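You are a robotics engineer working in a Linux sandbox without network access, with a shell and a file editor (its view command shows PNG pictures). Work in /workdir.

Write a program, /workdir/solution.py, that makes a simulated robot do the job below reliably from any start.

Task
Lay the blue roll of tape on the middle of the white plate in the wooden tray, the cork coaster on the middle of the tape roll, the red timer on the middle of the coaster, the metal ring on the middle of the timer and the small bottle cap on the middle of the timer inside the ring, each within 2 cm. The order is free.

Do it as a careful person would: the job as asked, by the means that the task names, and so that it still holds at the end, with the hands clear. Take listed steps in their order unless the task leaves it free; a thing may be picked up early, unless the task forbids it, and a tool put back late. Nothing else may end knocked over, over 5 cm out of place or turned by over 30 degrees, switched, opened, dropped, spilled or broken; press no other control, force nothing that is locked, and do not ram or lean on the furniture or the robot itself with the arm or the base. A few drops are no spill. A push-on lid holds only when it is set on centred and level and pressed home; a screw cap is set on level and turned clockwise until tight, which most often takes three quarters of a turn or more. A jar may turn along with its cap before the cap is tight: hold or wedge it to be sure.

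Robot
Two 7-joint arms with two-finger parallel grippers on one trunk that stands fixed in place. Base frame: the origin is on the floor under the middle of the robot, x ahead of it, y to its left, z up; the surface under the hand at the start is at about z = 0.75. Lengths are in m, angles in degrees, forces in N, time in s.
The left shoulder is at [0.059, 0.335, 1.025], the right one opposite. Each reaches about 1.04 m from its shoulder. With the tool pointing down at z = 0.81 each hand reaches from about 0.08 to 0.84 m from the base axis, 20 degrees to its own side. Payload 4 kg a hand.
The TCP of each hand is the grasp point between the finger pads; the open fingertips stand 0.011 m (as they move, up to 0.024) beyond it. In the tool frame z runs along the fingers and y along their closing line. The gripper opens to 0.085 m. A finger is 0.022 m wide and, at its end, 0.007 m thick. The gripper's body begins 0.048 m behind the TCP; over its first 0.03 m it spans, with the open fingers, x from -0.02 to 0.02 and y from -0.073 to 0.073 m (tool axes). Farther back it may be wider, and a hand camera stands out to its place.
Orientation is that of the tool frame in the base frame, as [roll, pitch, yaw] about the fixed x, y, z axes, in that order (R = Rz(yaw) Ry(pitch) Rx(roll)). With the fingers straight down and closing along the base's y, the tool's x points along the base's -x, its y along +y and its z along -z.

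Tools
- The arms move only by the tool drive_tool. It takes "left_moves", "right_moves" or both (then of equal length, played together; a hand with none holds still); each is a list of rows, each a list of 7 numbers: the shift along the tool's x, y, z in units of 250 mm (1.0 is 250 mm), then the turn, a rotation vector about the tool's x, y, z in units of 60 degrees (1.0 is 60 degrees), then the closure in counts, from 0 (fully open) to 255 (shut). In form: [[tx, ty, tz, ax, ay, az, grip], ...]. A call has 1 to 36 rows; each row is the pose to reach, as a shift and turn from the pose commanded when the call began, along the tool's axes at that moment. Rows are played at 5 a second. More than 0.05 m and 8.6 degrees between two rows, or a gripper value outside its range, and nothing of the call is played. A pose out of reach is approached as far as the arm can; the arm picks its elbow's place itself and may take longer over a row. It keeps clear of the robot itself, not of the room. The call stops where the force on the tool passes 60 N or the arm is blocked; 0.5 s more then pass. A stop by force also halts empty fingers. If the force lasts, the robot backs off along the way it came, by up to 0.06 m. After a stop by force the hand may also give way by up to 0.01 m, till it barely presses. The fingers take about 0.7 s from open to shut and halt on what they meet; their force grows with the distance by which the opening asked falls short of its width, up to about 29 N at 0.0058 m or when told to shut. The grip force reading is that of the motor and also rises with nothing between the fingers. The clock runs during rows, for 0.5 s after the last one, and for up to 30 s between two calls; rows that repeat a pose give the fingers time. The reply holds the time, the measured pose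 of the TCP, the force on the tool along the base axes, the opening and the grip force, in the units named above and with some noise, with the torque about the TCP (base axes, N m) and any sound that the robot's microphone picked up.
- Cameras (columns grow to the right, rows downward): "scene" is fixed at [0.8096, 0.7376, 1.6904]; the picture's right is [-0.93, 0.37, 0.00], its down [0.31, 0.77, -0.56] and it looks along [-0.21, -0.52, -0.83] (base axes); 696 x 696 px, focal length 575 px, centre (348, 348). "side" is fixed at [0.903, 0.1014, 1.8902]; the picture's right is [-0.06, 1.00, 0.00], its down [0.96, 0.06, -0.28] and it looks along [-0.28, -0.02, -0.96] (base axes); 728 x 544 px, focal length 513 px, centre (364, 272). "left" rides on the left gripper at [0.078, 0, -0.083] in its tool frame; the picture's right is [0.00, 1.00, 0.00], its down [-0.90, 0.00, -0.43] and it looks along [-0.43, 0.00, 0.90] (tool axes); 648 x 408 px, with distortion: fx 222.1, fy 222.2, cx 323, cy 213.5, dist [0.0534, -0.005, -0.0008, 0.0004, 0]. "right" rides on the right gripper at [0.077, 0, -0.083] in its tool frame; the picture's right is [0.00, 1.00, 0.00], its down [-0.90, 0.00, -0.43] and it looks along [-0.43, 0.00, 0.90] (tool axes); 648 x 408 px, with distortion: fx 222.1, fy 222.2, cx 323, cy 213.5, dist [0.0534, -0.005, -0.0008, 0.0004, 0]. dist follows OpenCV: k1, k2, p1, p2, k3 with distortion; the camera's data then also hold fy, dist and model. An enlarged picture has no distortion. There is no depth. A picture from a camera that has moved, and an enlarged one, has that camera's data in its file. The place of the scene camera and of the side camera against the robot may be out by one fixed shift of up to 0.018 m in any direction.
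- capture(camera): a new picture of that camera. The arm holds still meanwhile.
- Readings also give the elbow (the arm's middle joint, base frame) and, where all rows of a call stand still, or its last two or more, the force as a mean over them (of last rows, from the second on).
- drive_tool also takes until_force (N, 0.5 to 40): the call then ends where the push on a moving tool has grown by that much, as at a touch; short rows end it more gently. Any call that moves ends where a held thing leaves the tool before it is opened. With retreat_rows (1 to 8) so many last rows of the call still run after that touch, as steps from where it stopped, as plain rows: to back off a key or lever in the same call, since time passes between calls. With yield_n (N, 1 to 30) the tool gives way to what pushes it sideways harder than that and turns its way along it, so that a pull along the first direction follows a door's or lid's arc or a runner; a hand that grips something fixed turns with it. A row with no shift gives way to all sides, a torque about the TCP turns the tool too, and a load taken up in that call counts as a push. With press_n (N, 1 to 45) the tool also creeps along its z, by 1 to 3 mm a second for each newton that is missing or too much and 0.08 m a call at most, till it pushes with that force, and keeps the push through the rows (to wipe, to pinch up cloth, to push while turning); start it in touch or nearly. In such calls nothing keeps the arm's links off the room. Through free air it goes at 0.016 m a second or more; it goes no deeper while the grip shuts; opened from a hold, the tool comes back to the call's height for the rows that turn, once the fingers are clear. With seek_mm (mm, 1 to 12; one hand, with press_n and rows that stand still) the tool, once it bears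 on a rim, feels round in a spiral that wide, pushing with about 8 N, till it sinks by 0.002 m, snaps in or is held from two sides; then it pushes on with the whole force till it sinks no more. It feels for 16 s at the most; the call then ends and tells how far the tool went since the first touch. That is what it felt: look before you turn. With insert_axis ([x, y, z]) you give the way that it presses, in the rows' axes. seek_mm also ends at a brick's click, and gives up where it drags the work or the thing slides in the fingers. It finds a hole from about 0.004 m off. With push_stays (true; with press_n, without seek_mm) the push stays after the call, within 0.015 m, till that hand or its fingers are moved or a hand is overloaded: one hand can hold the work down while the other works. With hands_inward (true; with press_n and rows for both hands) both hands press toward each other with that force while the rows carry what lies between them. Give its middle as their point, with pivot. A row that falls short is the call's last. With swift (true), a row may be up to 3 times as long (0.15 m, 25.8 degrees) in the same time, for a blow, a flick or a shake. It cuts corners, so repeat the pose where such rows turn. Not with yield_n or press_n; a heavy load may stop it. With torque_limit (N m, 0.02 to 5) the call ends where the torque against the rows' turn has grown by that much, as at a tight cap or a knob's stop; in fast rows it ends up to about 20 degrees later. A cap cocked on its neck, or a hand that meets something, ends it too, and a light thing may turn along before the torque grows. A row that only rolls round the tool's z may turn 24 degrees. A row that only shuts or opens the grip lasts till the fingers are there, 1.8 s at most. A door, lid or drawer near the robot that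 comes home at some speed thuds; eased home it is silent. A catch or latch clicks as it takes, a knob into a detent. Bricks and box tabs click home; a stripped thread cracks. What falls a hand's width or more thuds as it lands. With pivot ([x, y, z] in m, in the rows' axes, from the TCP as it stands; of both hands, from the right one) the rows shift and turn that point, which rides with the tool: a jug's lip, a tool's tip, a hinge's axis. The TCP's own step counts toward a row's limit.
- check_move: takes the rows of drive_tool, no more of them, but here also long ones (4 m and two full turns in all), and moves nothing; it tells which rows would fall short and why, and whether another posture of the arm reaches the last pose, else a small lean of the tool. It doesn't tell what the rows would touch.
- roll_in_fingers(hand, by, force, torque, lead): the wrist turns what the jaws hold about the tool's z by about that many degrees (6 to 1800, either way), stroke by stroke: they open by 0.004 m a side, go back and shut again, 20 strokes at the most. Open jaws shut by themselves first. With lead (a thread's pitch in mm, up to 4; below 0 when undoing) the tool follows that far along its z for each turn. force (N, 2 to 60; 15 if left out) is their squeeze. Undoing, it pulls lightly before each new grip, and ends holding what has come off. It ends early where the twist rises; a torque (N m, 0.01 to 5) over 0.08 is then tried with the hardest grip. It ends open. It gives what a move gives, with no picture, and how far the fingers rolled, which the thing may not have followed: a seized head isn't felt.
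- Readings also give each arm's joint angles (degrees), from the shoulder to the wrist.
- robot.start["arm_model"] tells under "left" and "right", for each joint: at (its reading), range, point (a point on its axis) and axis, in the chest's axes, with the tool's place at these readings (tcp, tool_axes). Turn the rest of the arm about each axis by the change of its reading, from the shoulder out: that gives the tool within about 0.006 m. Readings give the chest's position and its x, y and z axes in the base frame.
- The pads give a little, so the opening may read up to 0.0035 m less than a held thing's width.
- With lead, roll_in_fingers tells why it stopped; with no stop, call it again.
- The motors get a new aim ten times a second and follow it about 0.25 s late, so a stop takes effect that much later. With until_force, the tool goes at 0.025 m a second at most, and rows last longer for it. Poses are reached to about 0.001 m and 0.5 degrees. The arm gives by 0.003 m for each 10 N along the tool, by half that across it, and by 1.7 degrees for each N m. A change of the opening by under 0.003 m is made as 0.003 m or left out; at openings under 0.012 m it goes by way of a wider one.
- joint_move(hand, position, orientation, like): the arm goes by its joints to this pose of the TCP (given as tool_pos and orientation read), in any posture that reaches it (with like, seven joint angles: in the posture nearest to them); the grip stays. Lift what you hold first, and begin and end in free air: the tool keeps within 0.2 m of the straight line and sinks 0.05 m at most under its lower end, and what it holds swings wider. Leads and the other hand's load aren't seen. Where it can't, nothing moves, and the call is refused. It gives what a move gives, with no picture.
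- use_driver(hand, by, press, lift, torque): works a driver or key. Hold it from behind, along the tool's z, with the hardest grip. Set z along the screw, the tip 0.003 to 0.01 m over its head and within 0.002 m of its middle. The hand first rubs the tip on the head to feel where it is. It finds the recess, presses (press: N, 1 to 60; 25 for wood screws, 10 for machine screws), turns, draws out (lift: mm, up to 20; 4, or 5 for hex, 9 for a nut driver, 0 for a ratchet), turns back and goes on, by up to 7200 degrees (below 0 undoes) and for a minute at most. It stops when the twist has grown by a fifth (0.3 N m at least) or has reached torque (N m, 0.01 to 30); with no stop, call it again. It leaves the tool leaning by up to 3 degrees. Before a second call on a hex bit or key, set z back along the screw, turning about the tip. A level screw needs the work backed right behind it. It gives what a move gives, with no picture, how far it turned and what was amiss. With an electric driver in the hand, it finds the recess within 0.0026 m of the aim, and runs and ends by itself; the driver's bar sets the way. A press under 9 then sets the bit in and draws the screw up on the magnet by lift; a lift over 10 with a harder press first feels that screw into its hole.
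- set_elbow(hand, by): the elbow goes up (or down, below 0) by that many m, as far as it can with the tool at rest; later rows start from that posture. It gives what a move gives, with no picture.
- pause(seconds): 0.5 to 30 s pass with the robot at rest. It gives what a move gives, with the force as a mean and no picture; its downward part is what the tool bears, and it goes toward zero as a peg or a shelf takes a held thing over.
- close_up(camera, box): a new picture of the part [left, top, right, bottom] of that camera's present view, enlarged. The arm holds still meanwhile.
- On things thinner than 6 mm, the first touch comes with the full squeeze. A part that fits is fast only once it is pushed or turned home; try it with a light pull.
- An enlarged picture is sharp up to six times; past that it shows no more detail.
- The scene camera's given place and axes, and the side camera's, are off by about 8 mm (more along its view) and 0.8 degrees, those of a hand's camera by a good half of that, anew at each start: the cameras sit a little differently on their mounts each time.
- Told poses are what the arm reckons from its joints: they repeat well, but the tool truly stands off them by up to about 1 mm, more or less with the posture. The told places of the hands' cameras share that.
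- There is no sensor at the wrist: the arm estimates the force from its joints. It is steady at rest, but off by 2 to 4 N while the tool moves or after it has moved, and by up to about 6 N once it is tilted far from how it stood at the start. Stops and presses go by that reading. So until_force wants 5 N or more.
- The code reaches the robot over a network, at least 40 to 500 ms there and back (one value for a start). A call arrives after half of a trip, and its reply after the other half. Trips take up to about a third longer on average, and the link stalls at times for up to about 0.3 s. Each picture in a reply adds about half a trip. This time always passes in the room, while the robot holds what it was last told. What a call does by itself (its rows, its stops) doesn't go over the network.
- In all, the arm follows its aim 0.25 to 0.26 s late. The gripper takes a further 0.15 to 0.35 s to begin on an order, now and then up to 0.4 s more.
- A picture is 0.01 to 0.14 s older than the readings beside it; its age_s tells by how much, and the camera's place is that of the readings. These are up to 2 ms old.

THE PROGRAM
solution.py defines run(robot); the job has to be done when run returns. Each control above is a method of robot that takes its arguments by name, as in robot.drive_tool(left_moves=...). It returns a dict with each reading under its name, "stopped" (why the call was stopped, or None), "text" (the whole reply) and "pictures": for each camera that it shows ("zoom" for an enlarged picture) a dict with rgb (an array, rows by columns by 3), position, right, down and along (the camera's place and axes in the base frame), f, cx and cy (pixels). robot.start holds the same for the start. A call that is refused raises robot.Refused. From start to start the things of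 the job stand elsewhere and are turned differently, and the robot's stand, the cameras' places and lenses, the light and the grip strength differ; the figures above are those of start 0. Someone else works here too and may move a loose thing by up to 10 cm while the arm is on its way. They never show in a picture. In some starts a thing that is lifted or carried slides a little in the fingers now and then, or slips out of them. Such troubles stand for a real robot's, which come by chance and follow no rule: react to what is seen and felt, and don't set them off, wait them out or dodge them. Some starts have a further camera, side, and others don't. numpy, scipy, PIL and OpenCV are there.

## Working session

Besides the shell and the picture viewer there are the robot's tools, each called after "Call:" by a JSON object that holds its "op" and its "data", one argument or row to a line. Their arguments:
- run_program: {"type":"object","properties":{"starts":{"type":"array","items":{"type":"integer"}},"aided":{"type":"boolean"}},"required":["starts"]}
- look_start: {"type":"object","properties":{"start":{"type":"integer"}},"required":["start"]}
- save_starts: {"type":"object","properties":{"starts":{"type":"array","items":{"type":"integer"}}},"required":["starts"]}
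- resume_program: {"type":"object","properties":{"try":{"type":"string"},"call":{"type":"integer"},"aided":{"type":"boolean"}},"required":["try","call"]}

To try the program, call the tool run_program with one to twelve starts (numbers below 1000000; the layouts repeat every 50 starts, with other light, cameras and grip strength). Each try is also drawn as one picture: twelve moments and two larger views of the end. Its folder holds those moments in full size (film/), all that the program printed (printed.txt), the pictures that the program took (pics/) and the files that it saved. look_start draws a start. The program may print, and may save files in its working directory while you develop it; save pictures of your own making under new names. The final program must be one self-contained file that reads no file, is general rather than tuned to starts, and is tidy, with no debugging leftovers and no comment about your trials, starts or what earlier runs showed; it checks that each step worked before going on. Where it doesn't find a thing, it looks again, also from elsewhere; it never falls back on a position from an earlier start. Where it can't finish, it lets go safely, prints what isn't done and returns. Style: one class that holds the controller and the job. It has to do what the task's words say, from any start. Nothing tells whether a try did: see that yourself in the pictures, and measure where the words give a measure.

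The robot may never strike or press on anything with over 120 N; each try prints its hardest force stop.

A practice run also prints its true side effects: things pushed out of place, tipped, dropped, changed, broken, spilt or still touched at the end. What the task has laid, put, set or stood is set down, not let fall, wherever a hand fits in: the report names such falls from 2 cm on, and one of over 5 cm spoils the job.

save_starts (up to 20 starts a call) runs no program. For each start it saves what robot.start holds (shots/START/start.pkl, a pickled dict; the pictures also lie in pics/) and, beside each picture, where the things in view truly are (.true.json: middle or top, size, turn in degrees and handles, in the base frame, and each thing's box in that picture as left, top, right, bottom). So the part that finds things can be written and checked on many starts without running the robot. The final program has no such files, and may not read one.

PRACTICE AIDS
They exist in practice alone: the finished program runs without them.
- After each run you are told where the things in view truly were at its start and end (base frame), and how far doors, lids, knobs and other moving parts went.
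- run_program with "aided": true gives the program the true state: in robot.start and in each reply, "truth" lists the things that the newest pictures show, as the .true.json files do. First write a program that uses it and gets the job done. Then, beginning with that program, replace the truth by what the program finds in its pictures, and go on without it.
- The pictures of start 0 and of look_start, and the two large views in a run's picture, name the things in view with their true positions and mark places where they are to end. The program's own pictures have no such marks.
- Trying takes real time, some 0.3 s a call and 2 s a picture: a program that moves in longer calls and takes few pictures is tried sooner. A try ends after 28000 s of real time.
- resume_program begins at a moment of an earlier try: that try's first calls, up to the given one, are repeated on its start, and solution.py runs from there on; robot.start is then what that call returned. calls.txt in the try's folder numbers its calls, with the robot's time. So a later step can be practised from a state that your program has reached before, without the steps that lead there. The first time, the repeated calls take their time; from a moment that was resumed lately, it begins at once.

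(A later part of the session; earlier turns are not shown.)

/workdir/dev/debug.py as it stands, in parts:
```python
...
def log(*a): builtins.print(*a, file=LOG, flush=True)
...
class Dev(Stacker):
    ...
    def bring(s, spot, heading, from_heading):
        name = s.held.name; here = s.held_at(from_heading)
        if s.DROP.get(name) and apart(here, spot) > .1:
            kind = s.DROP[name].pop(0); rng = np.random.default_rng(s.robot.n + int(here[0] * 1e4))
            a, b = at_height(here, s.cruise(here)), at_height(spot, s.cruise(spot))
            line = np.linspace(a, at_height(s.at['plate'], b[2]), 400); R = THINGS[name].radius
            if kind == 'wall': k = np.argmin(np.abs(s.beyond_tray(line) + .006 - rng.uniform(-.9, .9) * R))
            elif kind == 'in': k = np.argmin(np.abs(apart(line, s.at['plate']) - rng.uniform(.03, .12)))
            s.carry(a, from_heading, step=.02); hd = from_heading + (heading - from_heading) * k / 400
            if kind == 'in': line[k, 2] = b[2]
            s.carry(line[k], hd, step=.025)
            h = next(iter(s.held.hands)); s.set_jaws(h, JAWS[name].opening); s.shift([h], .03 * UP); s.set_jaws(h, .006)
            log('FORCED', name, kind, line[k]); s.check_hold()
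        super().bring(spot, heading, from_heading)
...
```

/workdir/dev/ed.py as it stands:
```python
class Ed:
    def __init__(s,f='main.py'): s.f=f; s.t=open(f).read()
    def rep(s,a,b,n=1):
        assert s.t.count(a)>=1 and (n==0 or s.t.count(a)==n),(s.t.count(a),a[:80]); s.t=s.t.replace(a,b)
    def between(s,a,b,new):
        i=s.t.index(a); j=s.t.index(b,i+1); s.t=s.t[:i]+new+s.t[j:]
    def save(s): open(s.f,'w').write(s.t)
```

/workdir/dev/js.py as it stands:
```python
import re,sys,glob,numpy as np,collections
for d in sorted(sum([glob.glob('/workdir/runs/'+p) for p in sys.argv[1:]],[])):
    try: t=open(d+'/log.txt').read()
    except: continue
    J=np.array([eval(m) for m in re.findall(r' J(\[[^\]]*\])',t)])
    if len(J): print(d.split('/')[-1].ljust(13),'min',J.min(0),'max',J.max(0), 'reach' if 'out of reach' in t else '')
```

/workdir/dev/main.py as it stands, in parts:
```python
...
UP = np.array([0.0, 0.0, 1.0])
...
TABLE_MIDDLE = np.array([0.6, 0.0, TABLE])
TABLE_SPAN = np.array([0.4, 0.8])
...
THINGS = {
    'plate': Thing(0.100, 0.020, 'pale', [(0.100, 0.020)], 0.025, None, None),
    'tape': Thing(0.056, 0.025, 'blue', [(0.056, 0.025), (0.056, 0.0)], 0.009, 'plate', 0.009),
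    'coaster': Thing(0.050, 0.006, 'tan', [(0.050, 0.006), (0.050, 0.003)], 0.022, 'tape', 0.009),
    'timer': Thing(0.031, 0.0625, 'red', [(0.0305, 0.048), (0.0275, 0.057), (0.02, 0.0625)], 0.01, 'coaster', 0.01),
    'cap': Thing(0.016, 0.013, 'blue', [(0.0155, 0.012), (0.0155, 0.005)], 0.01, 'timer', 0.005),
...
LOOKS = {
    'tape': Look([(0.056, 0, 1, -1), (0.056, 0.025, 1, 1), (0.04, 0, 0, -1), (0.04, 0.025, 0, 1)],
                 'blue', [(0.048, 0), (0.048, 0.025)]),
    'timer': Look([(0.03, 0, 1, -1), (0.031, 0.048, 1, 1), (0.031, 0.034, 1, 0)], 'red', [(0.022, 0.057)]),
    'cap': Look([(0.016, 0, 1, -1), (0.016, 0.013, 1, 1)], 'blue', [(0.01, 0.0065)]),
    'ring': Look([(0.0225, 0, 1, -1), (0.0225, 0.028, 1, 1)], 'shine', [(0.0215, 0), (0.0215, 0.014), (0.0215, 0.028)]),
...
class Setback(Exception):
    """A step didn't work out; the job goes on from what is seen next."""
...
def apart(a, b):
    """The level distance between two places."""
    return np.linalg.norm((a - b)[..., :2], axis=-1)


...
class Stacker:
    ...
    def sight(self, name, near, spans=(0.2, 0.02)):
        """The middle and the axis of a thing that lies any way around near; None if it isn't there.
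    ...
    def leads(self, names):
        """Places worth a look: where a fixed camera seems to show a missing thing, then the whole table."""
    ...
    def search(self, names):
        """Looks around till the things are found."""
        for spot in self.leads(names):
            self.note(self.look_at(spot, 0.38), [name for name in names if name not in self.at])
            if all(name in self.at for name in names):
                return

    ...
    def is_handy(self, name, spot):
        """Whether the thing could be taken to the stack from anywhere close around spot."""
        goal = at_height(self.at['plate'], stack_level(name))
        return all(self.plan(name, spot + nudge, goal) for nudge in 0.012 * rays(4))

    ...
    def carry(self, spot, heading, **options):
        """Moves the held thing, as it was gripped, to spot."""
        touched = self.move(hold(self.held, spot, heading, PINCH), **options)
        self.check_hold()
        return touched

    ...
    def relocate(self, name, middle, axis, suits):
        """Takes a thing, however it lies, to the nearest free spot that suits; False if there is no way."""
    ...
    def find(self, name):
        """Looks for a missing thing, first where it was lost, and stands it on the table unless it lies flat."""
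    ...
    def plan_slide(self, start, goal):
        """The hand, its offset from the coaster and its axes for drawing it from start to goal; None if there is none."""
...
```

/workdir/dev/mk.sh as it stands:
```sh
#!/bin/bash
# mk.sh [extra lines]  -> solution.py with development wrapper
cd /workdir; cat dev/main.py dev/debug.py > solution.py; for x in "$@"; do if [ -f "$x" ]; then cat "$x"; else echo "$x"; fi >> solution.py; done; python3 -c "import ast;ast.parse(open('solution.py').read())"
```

```bash
cd /workdir/dev; cat > e.py <<'E'
from ed import Ed
e=Ed()
e.between("    if KB:","\n    core = spots","")
e.rep("""        field += LW * bend / (np.abs(bend) + 1e-6) * np.clip(-(xx + yy) / LT - 0.2, 0, 1)
""","""        field = 0.63 * (field + bend / (np.abs(bend) + 1e-6) * np.clip(-2 * (xx + yy) - 0.2, 0, 1))
""")
e.rep("""
LW, LT, KB = 1.0, 0.5, 0
""","")
e.rep("With lines, thin pale lines count as well, and more than edges.","With lines, thin pale lines count as well.")
e.rep("""        return (gap > least - 0.005) & (np.minimum(gap, walls) < most + 0.012)
""","""        within = (np.abs(middles - TABLE_MIDDLE)[:, :2] < TABLE_SPAN).all(axis=1)
        return within & (gap > least - 0.005) & (np.minimum(gap, walls) < most + 0.012)
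""")
e.between("    def find(self, name):","    def plan_slide(",'''    def find(self, name):
        """Looks for a missing thing, first where it was lost, and stands it on the table unless it lies flat."""
        if name not in LOOKS:
            self.search([name])
        for near in chain([self.lost[name]] if name in self.lost else [], self.leads([name])) if name in LOOKS else ():
            middle, axis = self.sight(name, near) or (None, None)
            if axis is UP:
                self.at[name] = middle - THINGS[name].height / 2 * UP
            elif axis is not None:
                self.relocate(name, middle, axis, lambda spot: self.is_handy(name, spot))
            if name in self.at:
                break
        if name not in self.at:
            raise Setback(f'the {name} was not found in a place where it can be gripped')

''')
e.save()
E
python3 e.py; sed -n '/^def edge_field/,/^def fit_tray/p' main.py; (timeout 560 python3 f4.py ring,cap > o1.txt &  timeout 560 python3 f4.py tape,timer > o2.txt; wait); cat o1.txt o2.txt
```

```text
def edge_field(view, lines):
    """An image of a tinted view's edges: along each, a unit vector at twice the angle across it.

    With lines, thin pale lines count as well.
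    """
    shade = cv2.GaussianBlur(np.log(view['rgb'].astype(np.float32) + 12), (0, 0), 0.7)
    field = ((cv2.Sobel(shade, -1, 1, 0) + 1j * cv2.Sobel(shade, -1, 0, 1)) ** 2).sum(axis=2)
    field /= cv2.dilate(np.abs(field), np.ones((5, 5))) + 0.06
    if lines:
        xx, yy, xy = (cv2.Sobel(shade.min(axis=2), -1, *order) for order in ((2, 0), (0, 2), (1, 1)))
        bend = yy - xx - 2j * xy
        field = 0.63 * (field + bend / (np.abs(bend) + 1e-6) * np.clip(-2 * (xx + yy) - 0.2, 0, 1))
    return np.dstack([field.real, field.imag]) + 0 * view['image'][..., None]


def likeness(view, field, name, middles, axes):
    """For many guesses at how a thing lies: how well its edges match the view's, and how well its tint does."""
    thing, look, ways = THINGS[name], LOOKS[name], rays(16)
    sight = unit(view['position'] - middles)
    side = unit(np.cross(axes, sight))
    frames = np.stack([np.cross(side, axes), side, axes], axis=1)
    spots = (middles - thing.height / 2 * axes)[:, None]
    facing = frames @ sight[..., None]

    radius, height = look.edges[1][:2]
    flanks = np.array([(0, y, z) for y in (-radius, radius) for z in np.array([1, 3, 5]) * height / 6])
    points = spots + np.vstack([r * ways + h * UP for r, h, _, _ in look.edges] + [flanks]) @ frames
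    steps = np.vstack([r * np.cross(UP, ways) * np.pi / 8 for r, *_ in look.edges] + [[height / 3 * UP] * 6]) @ frames
    shown = [np.maximum(wall * facing[:, 0] * ways[:, 0], end * facing[:, 2]) > 0 for _, _, wall, end in look.edges]
    across, down = np.subtract(project(view, points + 0.1 * steps), project(view, points))
    weight = np.hypot(across, down) * np.hstack(shown + [np.ones((len(middles), 6))])
    angle, seen = 2 * np.arctan2(down, across), sample(dict(view, image=field), points)
    match = -weight * (seen[..., 0] * np.cos(angle) + seen[..., 1] * np.sin(angle))
    edges = np.nansum(match, axis=1) / np.maximum((weight * np.isfinite(match)).sum(axis=1), 0.7 * weight.sum(axis=1))

    core = spots + np.vstack([r * rays(12) + h * UP for r, h in look.core]) @ frames
    topmost = np.exp(4 * (core[..., 2] - spots[..., 2]) / thing.radius)
    return edges, np.average(np.nan_to_num(np.clip(sample(view, core), 0, 1)), axis=1, weights=topmost)


def seek(views, name, near, span, possible):
    """The best match of a thing that lies any way within span of near: its score, its middle and its axis.

    Breeds guesses from the best ones so far, with ever less scatter and on ever sharper edges.
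    """
    views = [tinted(view, LOOKS[name].tint, TABLE) for view in views]
    fields, chance = [edge_field(view, name == 'ring') for view in views], np.random.default_rng(0)
    middles = near + chance.uniform(-1, 1, (int(max(np.prod(span) / 1e-8, 30000)), 3)) * span
    middles = np.vstack([near, middles[possible(name, middles)][:150000]])
    axes = unit(chance.normal(size=middles.shape))
    for scatter, kept in zip(np.geomspace(0.005, 0.0004, 12), np.geomspace(len(middles) / 60 + 20, 20, 12).astype(int)):
        blur = max(scatter / 0.002, 0.5)
        softened = [(dict(view, image=cv2.dilate(np.nan_to_num(view['image']), None, iterations=round(blur + 0.1))),
                     cv2.GaussianBlur(field, (0, 0), blur) * float(np.hypot(1, blur))) for view, field in zip(views, fields)]
        edges, tint = np.hstack([
            np.mean([likeness(*images, name, middles[k:k + 4000], axes[k:k + 4000]) for images in softened], axis=0)
            for k in range(0, len(middles), 4000)])
        scores = (edges + 0.2) * np.minimum(2.5 * tint, 1) * possible(name, middles) - 0.2
        parents = np.tile(np.argsort(-scores)[:kept], 10)
        shifts, turns = chance.normal(size=(2, len(parents), 3)) * scatter * (np.arange(len(parents)) >= kept)[:, None]
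        middles, axes = middles[parents] + shifts, unit(axes[parents] + turns / THINGS[name].radius)
    return scores.max(), middles[0], axes[0]


def fit_tray(view, plate):
011_10 v022  cap wide 0.60   2 false 0.21 [73.3 17.4 77.4] | fine 0.60 err [1.3 1.3 0.5] tilt 179 0
011_2 v019   ring wide 0.55   3 false 0.32 [34.5  5.3 76.8] | fine 0.55 err [-1.1 -0.5 -2.4] tilt 3 180
011_2 v028   cap wide 0.53   4 false 0.28 [97.4 26.9 76.8] | fine 0.53 err [ 0.4 -1.  -4.1] tilt 173 180
011_3 v020   ring wide 0.59   2 false 0.29 [37.5  3.  76.3] | fine 0.59 err [ 0.3 -1.6 -2.2] tilt 5 180
011_3 v028   cap wide 0.43   8 false 0.27 [98.  19.5 76.5] | fine 0.46 err [ 0.9  1.  -0.8] tilt 51 180
011_4 v021   ring wide 0.48   3 false 0.27 [ 39.9 -11.9  77.1] | fine 0.47 err [ 1.   2.3 -0.8] tilt 88 90
011_4 v029   cap wide 0.56   1 false 0.13 [72.9 25.6 81.8] | fine 0.56 err [0.3 0.7 1.3] tilt 175 180
011_5 v019   ring wide 0.49   1 false 0.27 [62.5  3.2 80.3] | fine 0.49 err [ 0.6 -0.3 -0.2] tilt 157 18
011_5 v027   cap wide 0.69   1 false 0.21 [71.5 13.5 77.3] | fine 0.69 err [ 0.1 -0.4 -0. ] tilt 177 0
011_7 v021   ring wide 0.56   1 false 0.34 [38.2  5.  76.2] | fine 0.56 err [ 0.4  0.2 -0.9] tilt 2 180
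011_7 v030   cap wide 0.49   4 false 0.16 [74.  17.1 81.9] | fine 0.49 err [ 1.5 -0.4 -2.8] tilt 7 180
012_5 v065   cap wide 0.56   2 false 0.21 [69.2 17.7 82.6] | fine 0.56 err [ 1.8  0.4 -0.5] tilt 16 180
012_5 v068   cap wide 0.56   3 false 0.20 [69.6 17.6 83.8] | fine 0.56 err [ 1.8  0.4 -1.7] tilt 11 180
012_5 v086   ring wide 0.36 106 false 0.36 [99.5 33.1 78.3] | fine 0.30 err [-3.2 -8.3 11.6] tilt 96 90
012_5 v089   ring wide 0.40   1 false 0.31 [92.8 36.  76.5] | fine 0.40 err [ 0.2  0.3 -0.9] tilt 89 90
013_11 v058  cap wide 0.72   3 false 0.24 [76.9 30.1 75.8] | fine 0.72 err [-1.  -0.1 -3. ] tilt 170 0
013_11 v061  cap wide 0.69   4 false 0.21 [77.  29.9 75.7] | fine 0.69 err [-1.  -0.5 -3.4] tilt 169 0
013_11 v073  ring wide 0.55   5 false 0.35 [64.9 15.1 80.1] | fine 0.55 err [-2.8 -2.3 -3. ] tilt 11 180
013_11 v076  ring wide 0.63   4 false 0.33 [33.8 12.3 75.4] | fine 0.63 err [-0.1 -1.9 -4. ] tilt 176 180
013_12 v058  cap wide 0.63   3 false 0.16 [68.3  3.2 83.7] | fine 0.63 err [-0.1 -2.  -2.2] tilt 166 0
013_12 v061  cap wide 0.63   3 false 0.17 [67.5  2.4 83.1] | fine 0.63 err [ 0.2 -2.1 -2.5] tilt 166 0
013_12 v072  ring wide 0.45   2 false 0.35 [ 64.5 -18.3  79.2] | fine 0.45 err [ 1.3 -0.9 -1. ] tilt 90 90
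013_12 v095  ring wide 0.44   1 false 0.33 [ 77.8 -11.5  77.6] | fine 0.44 err [-0.1 -1.4 -0.3] tilt 89 90
013_12 v100  ring wide 0.39 242 false 0.24 [74.9 -8.1 79.5] | fine 0.35 err [ 0.2  1.3 -5.2] tilt 89 90
013_12 v103  ring wide 0.40   6 false 0.18 [52.7 18.1 75.7] | fine 0.40 err [ 1.2  1.2 -6.2] tilt 88 90
013_15 v059  cap wide 0.57  11 false 0.35 [99.5 20.  75.1] | fine 0.56 err [ 3.  -0.2 -6.2] tilt 168 180
013_15 v062  cap wide 0.51   5 false 0.38 [99.7 33.1 75.3] | fine 0.51 err [ 2.1 -0.1 -5.3] tilt 172 180
013_15 v078  ring wide 0.46   3 false 0.34 [68.7  2.2 78.2] | fine 0.46 err [ 1.4  0.5 -3.2] tilt 176 0
013_15 v081  ring wide 0.47   4 false 0.33 [60.1 13.5 77.7] | fine 0.48 err [-0.7 -0.1 -3.7] tilt 4 0
013_4 v066   cap wide 0.58  10 false 0.19 [74.6 21.2 83.7] | fine 0.58 err [ 2.5 -3.9 -9. ] tilt 33 180
013_4 v069   cap wide 0.51  10 false 0.19 [75.3 19.4 82.3] | fine 0.51 err [ 1.6 -1.7 -8.5] tilt 27 180
013_4 v080   ring wide 0.43   4 false 0.35 [65.4 -3.4 78.6] | fine 0.43 err [-0.   0.8 -3.2] tilt 38 147
013_4 v083   ring wide 0.45   4 false 0.30 [65.2 -2.5 78.8] | fine 0.45 err [ 0.5  2.6 -3.6] tilt 143 147
011_2 v037   timer wide 0.43   3 false 0.17 [ 68.1 -25.2  77.9] | fine 0.43 err [-1.  -2.2  0.2] tilt 92 90
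011_2 v045   tape wide 0.58   1 false 0.14 [84.5 30.  83. ] | fine 0.58 err [-0.2  0.   0.9] tilt 35 35
011_3 v037   timer wide 0.43   1 false 0.17 [ 65.9 -43.1  79.8] | fine 0.43 err [ 0.9 -6.7 -3.3] tilt 81 90
011_4 v038   timer wide 0.51   3 false 0.18 [62.8 -8.6 78. ] | fine 0.51 err [-0.3  2.3  0.9] tilt 91 90
011_4 v046   tape wide 0.54   2 false 0.07 [72.3 28.  75.4] | fine 0.54 err [0.6 2.1 1.7] tilt 144 37
011_5 v038   timer wide 0.47   3 false 0.17 [ 37.4 -20.   77.1] | fine 0.48 err [-2.7  0.4  1.1] tilt 92 90
011_5 v047   tape wide 0.60   1 false 0.18 [69.7 17.  77.4] | fine 0.60 err [-0.3 -0.3  0.9] tilt 37 38
011_7 v039   timer wide 0.49   3 false 0.14 [ 62.1 -12.9  78.1] | fine 0.49 err [-0.1  2.5 -0. ] tilt 92 90
011_7 v047   tape wide 0.52   1 false 0.01 [69.9 13.  76.2] | fine 0.52 err [0.3 0.4 1.1] tilt 33 34
012_11 v019  tape wide 0.64   1 false 0.10 [84.5 34.7 85. ] | fine 0.65 err [ 0.2 -0.2  1.5] tilt 172 11
012_11 v022  tape wide 0.58   1 false 0.08 [83.9 31.9 82.5] | fine 0.57 err [-0.1 -0.5  0.6] tilt 11 11
012_11 v043  timer wide 0.43   5 false 0.17 [ 66.7 -25.7  78.7] | fine 0.42 err [ 1.3 -4.8 -0.6] tilt 86 90
012_11 v046  timer wide 0.45   6 false 0.17 [ 66.2 -25.5  78. ] | fine 0.45 err [ 2.2 -6.1 -1.4] tilt 84 90
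012_12 v023  tape wide 0.56   3 false -0.04 [30.9 42.  81.1] | fine 0.56 err [-0.2 -1.6  2.4] tilt 179 0
012_12 v026  tape wide 0.54   2 false -0.03 [30.  39.9 79.9] | fine 0.54 err [-0.6 -1.   3. ] tilt 173 0
012_12 v080  timer wide 0.53   3 false 0.21 [ 40.6 -36.8  78.6] | fine 0.53 err [-3.4 -1.4  0.3] tilt 88 90
012_12 v083  timer wide 0.51   3 false 0.17 [ 41.5 -37.3  79.3] | fine 0.51 err [-3.3 -1.9 -0.3] tilt 87 90
012_12 v090  timer wide 0.61   4 false 0.19 [ 55.2 -22.   77.1] | fine 0.60 err [0.3 0.9 3.6] tilt 4 0
012_4 v019   tape wide 0.59   1 false -0.03 [81.7 21.  87.6] | fine 0.59 err [0.8 0.7 0.3] tilt 145 35
012_4 v022   tape wide 0.58   1 false -0.02 [41.2 45.2 80.7] | fine 0.58 err [-0.5  1.   0.9] tilt 35 35
012_5 v019   tape wide 0.58   3 false -0.08 [48.3 31.2 82.2] | fine 0.58 err [0.1 0.5 3.4] tilt 3 0
012_5 v022   tape wide 0.57   4 false -0.06 [30.5 41.5 80. ] | fine 0.56 err [ 0.2 -0.   3. ] tilt 4 0
012_5 v042   timer wide 0.51   3 false 0.17 [ 30.6 -14.9  79.5] | fine 0.50 err [-2.9  0.   0.5] tilt 91 90
012_5 v045   timer wide 0.53   5 false 0.20 [ 32.3 -20.1  79.3] | fine 0.53 err [-5.2  0.3  1.5] tilt 87 90
013_11 v019  tape wide 0.63   2 false -0.06 [66.3 56.8 80.4] | fine 0.64 err [ 1.6  0.4 -1.7] tilt 146 35
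013_11 v022  tape wide 0.63   1 false -0.09 [71.4 16.8 78.2] | fine 0.62 err [ 0.9 -0.5 -1.5] tilt 146 35
013_11 v043  timer wide 0.54   7 false 0.18 [ 71.5 -28.3  77.5] | fine 0.54 err [-0.8 -6.5 -2.5] tilt 83 90
013_11 v046  timer wide 0.42   4 false 0.18 [ 70.9 -27.3  77.1] | fine 0.42 err [ 0.9 -4.  -0.9] tilt 88 90
013_12 v020  tape wide 0.59   2 false 0.02 [73.8 15.8 75.7] | fine 0.59 err [-0.2 -1.8  0.4] tilt 148 33
013_12 v023  tape wide 0.57   2 false -0.09 [59.4 -4.2 86.6] | fine 0.56 err [-0.2 -2.5  0.5] tilt 148 33
013_12 v044  timer wide 0.61   5 false 0.13 [ 52.4 -49.3  77.1] | fine 0.61 err [-3.2 -0.5  4.3] tilt 5 0
013_12 v047  timer wide 0.54   7 false 0.13 [ 52.5 -36.8  78.2] | fine 0.53 err [-3.6 -1.4  4.8] tilt 6 0
013_15 v020  tape wide 0.57   3 false -0.07 [68.9  6.3 79.2] | fine 0.57 err [ 2.9  1.2 -1. ] tilt 146 34
013_15 v023  tape wide 0.57   2 false -0.05 [75.1 27.  75.5] | fine 0.56 err [1.5 1.2 0.7] tilt 145 34
013_15 v044  timer wide 0.49   3 false 0.26 [ 66.3 -17.4  78.4] | fine 0.49 err [-0.3  0.2  3.2] tilt 1 0
013_15 v047  timer wide 0.42   4 false 0.24 [ 66.1 -17.6  78.5] | fine 0.41 err [ 0.6 -0.4  3.5] tilt 2 0
013_4 v019   tape wide 0.60   2 false -0.08 [56.6 35.1 81.3] | fine 0.60 err [0.6 1.5 0.1] tilt 37 37
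013_4 v022   tape wide 0.57   2 false -0.09 [54.2 14.2 75.4] | fine 0.57 err [0.5 1.6 1.3] tilt 143 37
013_4 v043   timer wide 0.45   4 false 0.17 [61.8 -8.9 78.7] | fine 0.45 err [ 0.9  4.3 -0.9] tilt 89 90
013_4 v046   timer wide 0.48   4 false 0.20 [62.7 -8.9 79. ] | fine 0.48 err [ 0.4  3.2 -0.1] tilt 91 90
013_4 v051   timer wide 0.53   2 false 0.16 [ 53.3 -11.2  77.5] | fine 0.53 err [ 0.1  1.7 -0.6] tilt 92 90
013_4 v054   timer wide 0.53   3 false 0.15 [47.6 -9.8 77.3] | fine 0.53 err [ 0.3  3.6 -0.6] tilt 89 90
```

```bash
cd /workdir/dev; ./mk.sh; rm -f ../runs/00*/v*.pkl ../runs/010*/v*.pkl; df -h /workdir | tail -1
```

```text
/dev/vda        252G  3.9G   78G   5% /
```

Call:
{"op": "run_program", "data": {
  "starts": [21,32,24,37,16,18,19,20],
  "aided": true
}}

```text
start 21: the program ran to its end; ended at 432 s after 211 calls; force stops 0; side effects: none; picture: runs/014_start21/film.png
truly, at the start (base frame, m): masking tape middle [0.529, 0.176, 0.762], turned 179.0 degrees; side plate top [0.73, -0.124, 0.765], turned -90.0 degrees; coaster middle [0.438, -0.509, 0.753], turned -69.0 degrees; kitchen timer middle [0.556, -0.517, 0.767], turned 88.0 degrees; coaster top [0.438, -0.509, 0.756], turned -69.0 degrees; napkin ring middle [0.399, -0.07, 0.764], turned 161.0 degrees; dial middle [0.556, -0.517, 0.798], turned to 0.0 degrees (shut 0.0, open 355.0); lid middle [0.77, 0.226, 0.756], turned -90.0 degrees; side plate middle [0.73, -0.124, 0.769], turned -90.0 degrees; wooden tray middle [0.73, -0.124, 0.781], turned -90.0 degrees
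truly, at the end (base frame, m): masking tape middle [0.729, -0.124, 0.778], turned 163.0 degrees; side plate top [0.73, -0.124, 0.765], turned -90.0 degrees; coaster middle [0.73, -0.123, 0.793], turned -78.0 degrees; kitchen timer middle [0.732, -0.123, 0.813], turned 125.0 degrees; coaster top [0.73, -0.123, 0.796], turned -78.0 degrees; napkin ring middle [0.732, -0.122, 0.872], turned -175.0 degrees; dial middle [0.732, -0.123, 0.844], turned to 0.0 degrees (shut 0.0, open 355.0); lid middle [0.732, -0.122, 0.865], turned -116.0 degrees
truly, parts that move: dial turns from 0 (shut) to 355 (open) degrees: 0 at the start, 0 to 0 on the way, 0 at the end; box end flap turns from 0 (shut) to 90 (open) degrees: 0 at the start, 0 to 0 on the way, 0 at the end
The stack is complete.

start 32: the program ran to its end; ended at 437 s after 182 calls; force stops 0; side effects: none; picture: runs/014_start32/film.png
truly, at the start (base frame, m): masking tape middle [0.811, 0.299, 0.762], turned 163.0 degrees; side plate top [0.73, -0.161, 0.765], turned -90.0 degrees; coaster middle [0.482, -0.453, 0.753], turned -60.0 degrees; kitchen timer middle [0.671, -0.524, 0.767], turned 48.0 degrees; coaster top [0.482, -0.453, 0.756], turned -60.0 degrees; napkin ring middle [0.382, 0.04, 0.764], turned -83.0 degrees; dial middle [0.671, -0.524, 0.798], turned to 0.0 degrees (shut 0.0, open 355.0); lid middle [0.77, 0.189, 0.756], turned -90.0 degrees; side plate middle [0.73, -0.161, 0.769], turned -90.0 degrees; wooden tray middle [0.73, -0.161, 0.781], turned -90.0 degrees; marker pen middle [0.817, -0.503, 0.759], turned -110.0 degrees
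truly, at the end (base frame, m): masking tape middle [0.731, -0.161, 0.778], turned 127.0 degrees; side plate top [0.73, -0.161, 0.765], turned -90.0 degrees; coaster middle [0.731, -0.161, 0.793], turned -63.0 degrees; kitchen timer middle [0.729, -0.161, 0.813], turned 80.0 degrees; coaster top [0.731, -0.161, 0.796], turned -63.0 degrees; napkin ring middle [0.729, -0.162, 0.872], turned -118.0 degrees; dial middle [0.729, -0.161, 0.844], turned to 0.2 degrees (shut 0.0, open 355.0); lid middle [0.73, -0.161, 0.865], turned -116.0 degrees
truly, parts that move: dial turns from 0 (shut) to 355 (open) degrees: 0 at the start, 0 to 0.3 on the way, 0.2 at the end; box end flap turns from 0 (shut) to 90 (open) degrees: 0 at the start, 0 to 0 on the way, 0 at the end; tuck tab turns from 0 (shut) to 80 (open) degrees: 3.1 at the start, 3.1 to 3.1 on the way, 3.1 at the end
The stack is complete.

start 24: the program ran to its end; ended at 351 s after 167 calls; force stops 0; side effects: none; picture: runs/014_start24/film.png
truly, at the start (base frame, m): masking tape middle [0.423, 0.222, 0.762], turned 79.0 degrees; side plate top [0.68, -0.159, 0.765], turned -90.0 degrees; coaster middle [0.435, -0.441, 0.753], turned -24.0 degrees; kitchen timer middle [0.647, -0.445, 0.767], turned 28.0 degrees; coaster top [0.435, -0.441, 0.756], turned -24.0 degrees; napkin ring middle [0.414, -0.126, 0.764], turned -36.0 degrees; dial middle [0.647, -0.445, 0.798], turned to 0.0 degrees (shut 0.0, open 355.0); lid middle [0.72, 0.191, 0.756], turned -90.0 degrees; side plate middle [0.68, -0.159, 0.769], turned -90.0 degrees; marker pen middle [0.767, -0.503, 0.759], turned -110.0 degrees; wooden tray middle [0.68, -0.159, 0.781], turned -90.0 degrees
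truly, at the end (base frame, m): masking tape middle [0.68, -0.159, 0.778], turned 119.0 degrees; side plate top [0.68, -0.159, 0.765], turned -90.0 degrees; coaster middle [0.68, -0.159, 0.793], turned -34.0 degrees; kitchen timer middle [0.681, -0.158, 0.813], turned 130.0 degrees; coaster top [0.68, -0.159, 0.796], turned -34.0 degrees; napkin ring middle [0.68, -0.159, 0.872], turned -89.0 degrees; dial middle [0.681, -0.158, 0.844], turned to 0.0 degrees (shut 0.0, open 355.0); lid middle [0.682, -0.158, 0.865], turned -116.0 degrees; marker pen middle [0.767, -0.503, 0.759], turned -110.0 degrees
truly, parts that move: dial turns from 0 (shut) to 355 (open) degrees: 0 at the start, 0 to 0 on the way, 0 at the end; box end flap turns from 0 (shut) to 90 (open) degrees: 0 at the start, 0 to 0 on the way, 0 at the end
The stack is complete.

start 37: the program ran to its end; ended at 378 s after 199 calls; force stops 0; side effects: none; picture: runs/014_start37/film.png
truly, at the start (base frame, m): masking tape middle [0.598, 0.593, 0.762], turned 74.0 degrees; side plate top [0.774, 0.05, 0.765], turned -90.0 degrees; coaster middle [0.503, 0.114, 0.753], turned -104.0 degrees; kitchen timer middle [0.541, -0.49, 0.767], turned 142.0 degrees; coaster top [0.503, 0.114, 0.756], turned -104.0 degrees; napkin ring middle [0.415, 0.418, 0.764], turned 102.0 degrees; dial middle [0.541, -0.49, 0.798], turned to 0.0 degrees (shut 0.0, open 355.0); lid middle [0.814, 0.4, 0.756], turned -90.0 degrees; side plate middle [0.774, 0.05, 0.769], turned -90.0 degrees; wooden tray middle [0.774, 0.05, 0.781], turned -90.0 degrees; marker pen middle [0.817, -0.453, 0.759], turned -110.0 degrees
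truly, at the end (base frame, m): masking tape middle [0.774, 0.051, 0.778], turned 44.0 degrees; side plate top [0.774, 0.05, 0.765], turned -90.0 degrees; coaster middle [0.774, 0.051, 0.793], turned -110.0 degrees; kitchen timer middle [0.775, 0.05, 0.813], turned 179.0 degrees; coaster top [0.774, 0.051, 0.796], turned -110.0 degrees; napkin ring middle [0.775, 0.051, 0.872], turned 128.0 degrees; dial middle [0.775, 0.05, 0.844], turned to 0.1 degrees (shut 0.0, open 355.0); lid middle [0.774, 0.052, 0.865], turned -120.0 degrees
truly, parts that move: dial turns from 0 (shut) to 355 (open) degrees: 0 at the start, 0 to 0.1 on the way, 0.1 at the end; box end flap turns from 0 (shut) to 90 (open) degrees: 0 at the start, 0 to 0 on the way, 0 at the end; front dust flap turns from 0 (shut) to 120 (open) degrees: 1.5 at the start, 1.5 to 1.5 on the way, 1.5 at the end
Setback: the timer is not in the fingers
The stack is complete.

start 16: the program ran to its end; ended at 452 s after 235 calls; force stops 0; side effects: none; picture: runs/014_start16/film.png
truly, at the start (base frame, m): masking tape middle [0.465, 0.47, 0.762], turned 151.0 degrees; side plate top [0.73, -0.067, 0.765], turned -90.0 degrees; coaster middle [0.411, -0.158, 0.753], turned -102.0 degrees; kitchen timer middle [0.446, -0.519, 0.767], turned 114.0 degrees; coaster top [0.411, -0.158, 0.756], turned -102.0 degrees; napkin ring middle [0.433, 0.304, 0.764], turned 175.0 degrees; dial middle [0.446, -0.519, 0.798], turned to 0.0 degrees (shut 0.0, open 355.0); lid middle [0.77, 0.283, 0.756], turned -90.0 degrees; marker pen middle [0.817, -0.503, 0.759], turned -110.0 degrees; side plate middle [0.73, -0.067, 0.769], turned -90.0 degrees; wooden tray middle [0.73, -0.067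, 0.781], turned -90.0 degrees
truly, at the end (base frame, m): masking tape middle [0.731, -0.066, 0.778], turned 118.0 degrees; side plate top [0.73, -0.067, 0.765], turned -90.0 degrees; coaster middle [0.732, -0.066, 0.793], turned -112.0 degrees; kitchen timer middle [0.73, -0.067, 0.813], turned 157.0 degrees; coaster top [0.732, -0.066, 0.796], turned -112.0 degrees; napkin ring middle [0.732, -0.068, 0.872], turned -151.0 degrees; dial middle [0.73, -0.067, 0.844], turned to 0.2 degrees (shut 0.0, open 355.0); lid middle [0.73, -0.067, 0.865], turned -52.0 degrees
truly, parts that move: dial turns from 0 (shut) to 355 (open) degrees: 0 at the start, 0 to 0.2 on the way, 0.2 at the end; box end flap turns from 0 (shut) to 90 (open) degrees: 0 at the start, 0 to 0 on the way, 0 at the end
Setback: the cap is not in the fingers
Setback: the cap is not in the fingers
The stack is complete.

start 18: the program ran to its end; ended at 360 s after 163 calls; force stops 0; side effects: none; picture: runs/014_start18/film.png
truly, at the start (base frame, m): masking tape middle [0.458, 0.402, 0.762], turned -140.0 degrees; side plate top [0.78, -0.066, 0.765], turned -90.0 degrees; coaster middle [0.511, 0.017, 0.753], turned 133.0 degrees; kitchen timer middle [0.491, -0.318, 0.767], turned 23.0 degrees; coaster top [0.511, 0.017, 0.756], turned 133.0 degrees; napkin ring middle [0.472, 0.205, 0.764], turned 87.0 degrees; dial middle [0.491, -0.318, 0.798], turned to 0.0 degrees (shut 0.0, open 355.0); lid middle [0.82, 0.284, 0.756], turned -90.0 degrees; side plate middle [0.78, -0.066, 0.769], turned -90.0 degrees; wooden tray middle [0.78, -0.066, 0.781], turned -90.0 degrees
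truly, at the end (base frame, m): masking tape middle [0.779, -0.066, 0.778], turned -120.0 degrees; side plate top [0.78, -0.066, 0.765], turned -90.0 degrees; coaster middle [0.781, -0.066, 0.793], turned -172.0 degrees; kitchen timer middle [0.779, -0.067, 0.813], turned 41.0 degrees; coaster top [0.781, -0.066, 0.796], turned -172.0 degrees; napkin ring middle [0.779, -0.067, 0.872], turned 119.0 degrees; dial middle [0.779, -0.067, 0.844], turned to 0.0 degrees (shut 0.0, open 355.0); lid middle [0.779, -0.067, 0.865], turned -115.0 degrees
truly, parts that move: dial turns from 0 (shut) to 355 (open) degrees: 0 at the start, 0 to 0 on the way, 0 at the end; box end flap turns from 0 (shut) to 90 (open) degrees: 0 at the start, 0 to 0 on the way, 0 at the end
The stack is complete.

start 19: the program ran to its end; ended at 332 s after 162 calls; force stops 0; side effects: none; picture: runs/014_start19/film.png
truly, at the start (base frame, m): masking tape middle [0.714, 0.392, 0.762], turned 34.0 degrees; side plate top [0.73, -0.165, 0.765], turned -90.0 degrees; coaster middle [0.447, -0.177, 0.753], turned 180.0 degrees; kitchen timer middle [0.457, -0.49, 0.767], turned -95.0 degrees; coaster top [0.447, -0.177, 0.756], turned 180.0 degrees; napkin ring middle [0.504, 0.302, 0.764], turned 118.0 degrees; dial middle [0.457, -0.49, 0.798], turned to 0.0 degrees (shut 0.0, open 355.0); lid middle [0.77, 0.185, 0.756], turned -90.0 degrees
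truly, at the end (base frame, m): masking tape middle [0.729, -0.164, 0.778], turned 8.0 degrees; side plate top [0.73, -0.165, 0.765], turned -90.0 degrees; coaster middle [0.73, -0.164, 0.793], turned 154.0 degrees; kitchen timer middle [0.729, -0.164, 0.813], turned -59.0 degrees; coaster top [0.73, -0.164, 0.796], turned 154.0 degrees; napkin ring middle [0.727, -0.163, 0.872], turned 130.0 degrees; dial middle [0.729, -0.164, 0.844], turned to 0.0 degrees (shut 0.0, open 355.0); lid middle [0.728, -0.163, 0.865], turned -116.0 degrees
truly, parts that move: dial turns from 0 (shut) to 355 (open) degrees: 0 at the start, 0 to 0.4 on the way, 0 at the end; box end flap turns from 0 (shut) to 90 (open) degrees: 0 at the start, 0 to 0 on the way, 0 at the end
The stack is complete.

start 20: the program ran to its end; ended at 327 s after 162 calls; force stops 0; side effects: none; picture: runs/014_start20/film.png
truly, at the start (base frame, m): masking tape middle [0.643, 0.418, 0.762], turned -160.0 degrees; side plate top [0.68, -0.085, 0.765], turned -90.0 degrees; coaster middle [0.373, -0.091, 0.753], turned -90.0 degrees; kitchen timer middle [0.512, -0.437, 0.767], turned 27.0 degrees; coaster top [0.373, -0.091, 0.756], turned -90.0 degrees; napkin ring middle [0.523, 0.356, 0.764], turned -66.0 degrees; dial middle [0.512, -0.437, 0.798], turned to 0.0 degrees (shut 0.0, open 355.0); lid middle [0.72, 0.265, 0.756], turned -90.0 degrees; side plate middle [0.68, -0.085, 0.769], turned -90.0 degrees; wooden tray middle [0.68, -0.085, 0.781], turned -90.0 degrees
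truly, at the end (base frame, m): masking tape middle [0.68, -0.085, 0.778], turned 159.0 degrees; side plate top [0.68, -0.085, 0.765], turned -90.0 degrees; coaster middle [0.681, -0.085, 0.793], turned -98.0 degrees; kitchen timer middle [0.679, -0.087, 0.813], turned 62.0 degrees; coaster top [0.681, -0.085, 0.796], turned -98.0 degrees; napkin ring middle [0.68, -0.087, 0.872], turned -73.0 degrees; dial middle [0.679, -0.087, 0.844], turned to 0.7 degrees (shut 0.0, open 355.0); lid middle [0.679, -0.087, 0.865], turned -118.0 degrees; marker pen middle [0.767, -0.503, 0.759], turned -110.0 degrees
truly, parts that move: dial turns from 0 (shut) to 355 (open) degrees: 0 at the start, 0 to 0.7 on the way, 0.7 at the end; box end flap turns from 0 (shut) to 90 (open) degrees: 0 at the start, 0 to 0 on the way, 0 at the end
The stack is complete.
```

```bash
cd /workdir/runs; python3 ../dev/js.py '014*'; for s in 37 16; do echo == $s; grep -h -E -B1 'PRINT Set' 014_start$s/log.txt | cut -c1-200; grep -h -E 'SIGHT|CLASP|bare' 014_start$s/log.txt | sed -e 's/array//g' | cut -c1-190; done; grep -c CHECK 014*/log.txt | tr '\n' ' '; grep -c 'unwind' 014*/log.txt | tr '\n' ' '; grep -h early 014*/log.txt | awk '{printf "%.1f ", $2*1000}'
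```

```text
014_start16   min [-59  -8 -47  40 -67 -12 -68] max [ 89  64  54 132  28  86 151] 
014_start18   min [ -73   -5  -67   37  -72  -21 -131] max [ 65  79  77 131  68  84 140] 
014_start19   min [-66  -3 -68  38 -40 -14 -70] max [ 96  68  57 132  26  81  57] 
014_start20   min [-48   6 -47  42 -49 -12 -67] max [ 64  60  39 132  33  87  97] 
014_start21   min [ -83   -2  -98   32 -133  -94 -152] max [ 77  75  38 135  93  82 160] 
014_start24   min [ -80   -7  -92   30 -151  -88  -79] max [ 87  80  54 138  31  83 172] 
014_start32   min [ -80    0  -97   33 -135  -91  -85] max [ 66  74  49 135  53  90 162] 
014_start37   min [-59   9 -49  35 -56 -15 -71] max [ 52  64  44 130  31  80 141] 
== 37
  #107 204 bring/carry r [0.6202, -0.2455, 0.8648] J[13, 32, 4, 111, 5, 8, -10] F[-1.0, -1.7, 1.5] w0.0499 stopped in row 17 (right hand): the held thing left the tool; the commanded pose is now the m
PRINT Setback: the timer is not in the fingers
SIGHT timer [ 0.6202 -0.2455  0.8648] -> (([ 0.6093, -0.282 ,  0.7812]), ([0., 0., 1.])) true [ 0.61  -0.286  0.767] 0 err [-0.7  4.   0.2]
== 16
  #133 261 bring/carry l [0.7455, 0.229, 0.8693] J[19, 44, 19, 85, -33, 25, 27] F[0.9, 0.5, 0.6] w0.0192 stopped in row 6 (left hand): the held thing left the tool; the commanded pose is now the measu
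PRINT Setback: the cap is not in the fingers
--
  #167 322 bring/carry l [0.6893, 0.1872, 0.8726] J[12, 39, 4, 94, -29, 21, 41] F[-0.2, 0.1, 2.1] w0.0192 stopped in row 6 (left hand): the held thing left the tool; the commanded pose is now the meas
PRINT Setback: the cap is not in the fingers
SIGHT cap [0.7455 0.229  0.8693] -> (([0.7022, 0.2465, 0.7565]), ([0., 0., 1.])) true [0.702 0.248 0.756] 180 err [ 0.2 -1.5  0.5]
SIGHT cap [0.6893 0.1872 0.8726] -> (([0.6947, 0.2277, 0.7565]), ([0., 0., 1.])) true [0.694 0.229 0.756] 180 err [ 0.7 -1.3  0.5]
014_start16/log.txt:0 014_start18/log.txt:0 014_start19/log.txt:0 014_start20/log.txt:0 014_start21/log.txt:0 014_start24/log.txt:0 014_start32/log.txt:0 014_start37/log.txt:0 014_start16/log.txt:3 014_start18/log.txt:4 014_start19/log.txt:3 014_start20/log.txt:2 014_start21/log.txt:4 014_start24/log.txt:4 014_start32/log.txt:4 014_start37/log.txt:3 2.1 0.2 5.1 -0.3 -0.3 0.9 0.5 0.2 -0.6 -0.4 1.4 -0.1 0.1 -0.0 -0.4 0.5 0.3 0.5 -0.9 -0.5 0.5 0.3 0.0 -0.2 -1.3 0.5 0.6 0.7 -0.2 0.6 -0.6 0.3 0.5 -0.2 -0.5 0.3 0.5 0.6 -0.2 0.5 
```

```bash
cd /workdir/runs; for n in cap ring timer tape coaster; do echo $n; grep -h "HELD $n" 014*/log.txt | awk 'NR%2==0' | cut -d'[' -f2 | tr -s ' ' | sed 's/tilt//' | tr '\n' '|' | cut -c1-500; echo; done; sed -n '/PICK cap/,/PRINT Set/p' 014_start16/log.txt | grep '#' | cut -c1-150 | head -24
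```

```text
cap
-2.1 0.5 -0.6]  180|-0.5 -0.4 0.1]  0|-0.5 -0.5 -0.7]  0| 0.2 -0.3 0.9]  0|-0.3 -0.3 0.1]  0|-0.3 0.1 -0.3]  0|-0.3 0.6 -0.1]  1|-2.6 0.7 -0.2]  0|

ring
-0.4 0.5 -0.2]  0| 0.3 0.3 -0.1]  0| 0.2 -0.2 -0.1]  0|-0.2 -0. 0. ]  0|0.4 1.5 0.8]  1|-1.1 0.2 -1. ]  1| 0. -0.1 0.4]  0|-1.2 0.3 -1.3]  0|

timer
 0.4 -0. -4.4]  0|0.6 0.5 0.5]  0| 1.3 -0.6 0.6]  0|-0.2 0. -0.1]  0| 0.8 0.9 -0. ]  0|2.6 0.7 0.3]  0|1.4 0.4 0.5]  0|0.5 1.3 0.2]  0|

tape
0.1 0.9 1.4]  3|-1.4 1.9 0.6]  1|-1.1 1.6 0.4]  0|-0.6 1.6 -0.3]  1|-1.7 1.7 0.3]  0|0.4 0.8 0.5]  0|-2.9 2. 1.7]  0|0.2 1.9 0. ]  0|

coaster
0.6 0. 1.2]  1| 0.5 -0.1 1.4]  0| 0.9 -0.6 0.6]  4| 0.7 -0.6 0.2]  5|-0.2 0.2 0.5]  1| 0.1 -0.1 1.1]  1|-1.5 -0. 1.7]  1|-0.6 -0.1 1.1]  1|-0.6 -1. 0.4]  0|-0.2 -0.3 1.1]  0|-1.9 0.1 -0.6]  0|-2.6 -0.1 0.3]  0|-1.1 0.1 -0.1]  0|-0.9 0.2 0.5]  0|-2.2 0.7 0.4]  1|-1.2 0.4 0.9]  1|

  #123 243 travel/rest r [0.4006, -0.5211, 1.0281] J[-23, 12, 8, 96, -2, 72, 32] F[-1.0, -0.2, -0.5] w0.0853  
  #124 248 hover/travel l [0.7629, 0.282, 0.9486] J[18, 40, 26, 77, -29, 38, 21] F[-0.6, -0.6, 1.7] w0.0564  
  #125 249 hover/travel l [0.7635, 0.2823, 0.8767] J[16, 45, 22, 82, -34, 28, 26] F[0.1, -0.8, 1.2] w0.0564  
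  #128 250 pick/pick l [0.7628, 0.2827, 0.8772] J[15, 45, 21, 82, -34, 28, 26] F[1.1, 0.4, 1.1] w0.0564  
  #129 255 pick/pick l [0.7629, 0.2824, 0.7769] J[10, 54, 12, 84, -37, 15, 32] F[0.5, -0.1, 2.4] w0.0564  
  #131 257 pick/set_jaws l [0.763, 0.2823, 0.7774] J[10, 53, 12, 84, -37, 15, 32] F[0.5, -1.7, 2.7] w0.0313  
  #132 259 bring/carry l [0.7633, 0.2818, 0.8615] J[15, 46, 21, 83, -35, 26, 27] F[-0.5, -0.4, 1.2] w0.0313  
  #133 261 bring/carry l [0.7455, 0.229, 0.8693] J[19, 44, 19, 85, -33, 25, 27] F[0.9, 0.5, 0.6] w0.0192 stopped in row 6 (left hand): the held thing 
  #157 306 rise/shift l [0.6489, 0.2538, 0.9497] J[19, 33, 20, 82, -15, 51, 12] F[-1.0, -0.3, 0.4] w0.0853  
  #158 308 hover/travel l [0.6959, 0.2489, 0.9502] J[5, 32, 4, 89, -24, 33, 39] F[-1.4, -0.1, 0.9] w0.0564  
  #159 310 hover/travel l [0.6955, 0.249, 0.8771] J[2, 38, 1, 94, -29, 22, 46] F[0.5, -1.1, 0.7] w0.0564  
  #162 311 pick/pick l [0.6955, 0.249, 0.8772] J[3, 38, 1, 94, -29, 22, 45] F[1.5, -0.1, 0.9] w0.0564  
  #163 316 pick/pick l [0.6962, 0.2488, 0.7773] J[-3, 49, -9, 96, -31, 8, 51] F[-0.4, -0.9, 1.6] w0.0564  
  #165 318 pick/set_jaws l [0.6962, 0.2487, 0.7774] J[-3, 49, -9, 97, -31, 8, 51] F[-0.3, -0.7, 1.9] w0.0316  
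  #166 320 bring/carry l [0.6959, 0.2487, 0.862] J[1, 40, -2, 94, -28, 20, 46] F[0.4, 0.2, 1.0] w0.0316  
  #167 322 bring/carry l [0.6893, 0.1872, 0.8726] J[12, 39, 4, 94, -29, 21, 41] F[-0.2, 0.1, 2.1] w0.0192 stopped in row 6 (left hand): the held thing
  #191 367 rise/shift l [0.6418, 0.235, 0.95] J[14, 32, 9, 83, -7, 50, 6] F[-0.7, 0.1, -0.5] w0.0853  
  #192 369 hover/travel l [0.6903, 0.2336, 0.9498] J[-14, 40, -18, 78, -17, 48, 65] F[-0.8, -1.3, 0.2] w0.0564  
  #193 371 hover/travel l [0.6904, 0.2339, 0.8773] J[-14, 45, -20, 82, -18, 38, 69] F[-0.8, -0.8, 0.6] w0.0564  
  #196 372 pick/pick l [0.6914, 0.2329, 0.8773] J[-14, 45, -20, 82, -18, 38, 69] F[-0.8, -0.7, 1.3] w0.0564  
  #197 377 pick/pick l [0.6905, 0.2327, 0.7775] J[-16, 55, -22, 85, -17, 27, 74] F[-0.5, -0.1, 0.2] w0.0564  
  #199 379 pick/set_jaws l [0.6906, 0.2327, 0.7778] J[-16, 55, -22, 85, -17, 27, 74] F[-0.5, -0.1, 0.5] w0.0313  
  #200 381 bring/carry l [0.6912, 0.2323, 0.8622] J[-14, 46, -19, 83, -19, 37, 71] F[1.3, 0.5, 0.5] w0.0313  
  #201 385 bring/carry l [0.6633, -0.0289, 0.9063] J[37, 42, 12, 80, -16, 29, 13] F[-1.1, 0.1, 1.5] w0.0313  
```

```bash
cd /workdir/dev; python3 - <<'E'
from ed import Ed
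e=Ed('debug.py')
e.rep("""            s.carry(a, from_heading, step=.02);""","""            elif kind == 'top': k = np.argmin(np.abs(apart(line, s.at['plate']) - rng.uniform(.005, .045)))
            s.carry(a, from_heading, step=.02);""")
e.rep("if kind == 'in': line[k, 2] = b[2]","if kind != 'wall': line[k, 2] = b[2]")
e.save()
E
./mk.sh "Dev.DROP={'tape':['in'],'timer':['in'],'cap':['in'],'ring':['in']}"
cat > sm.sh <<'E'
#!/bin/bash
for d in "$@"; do echo "== $d"; grep -h -E 'SIGHT|CLASP|FORCED|PRINT|STACK|Error' /workdir/runs/$d/log.txt | sed -e 's/array//g; s/  */ /g; s/cpu.*//' | awk '/STACK/{n=gsub(/,/,","); if($0==p) next; p=$0} {print}' | cut -c1-170; done
E
chmod +x sm.sh
```

```text
(no output)
```

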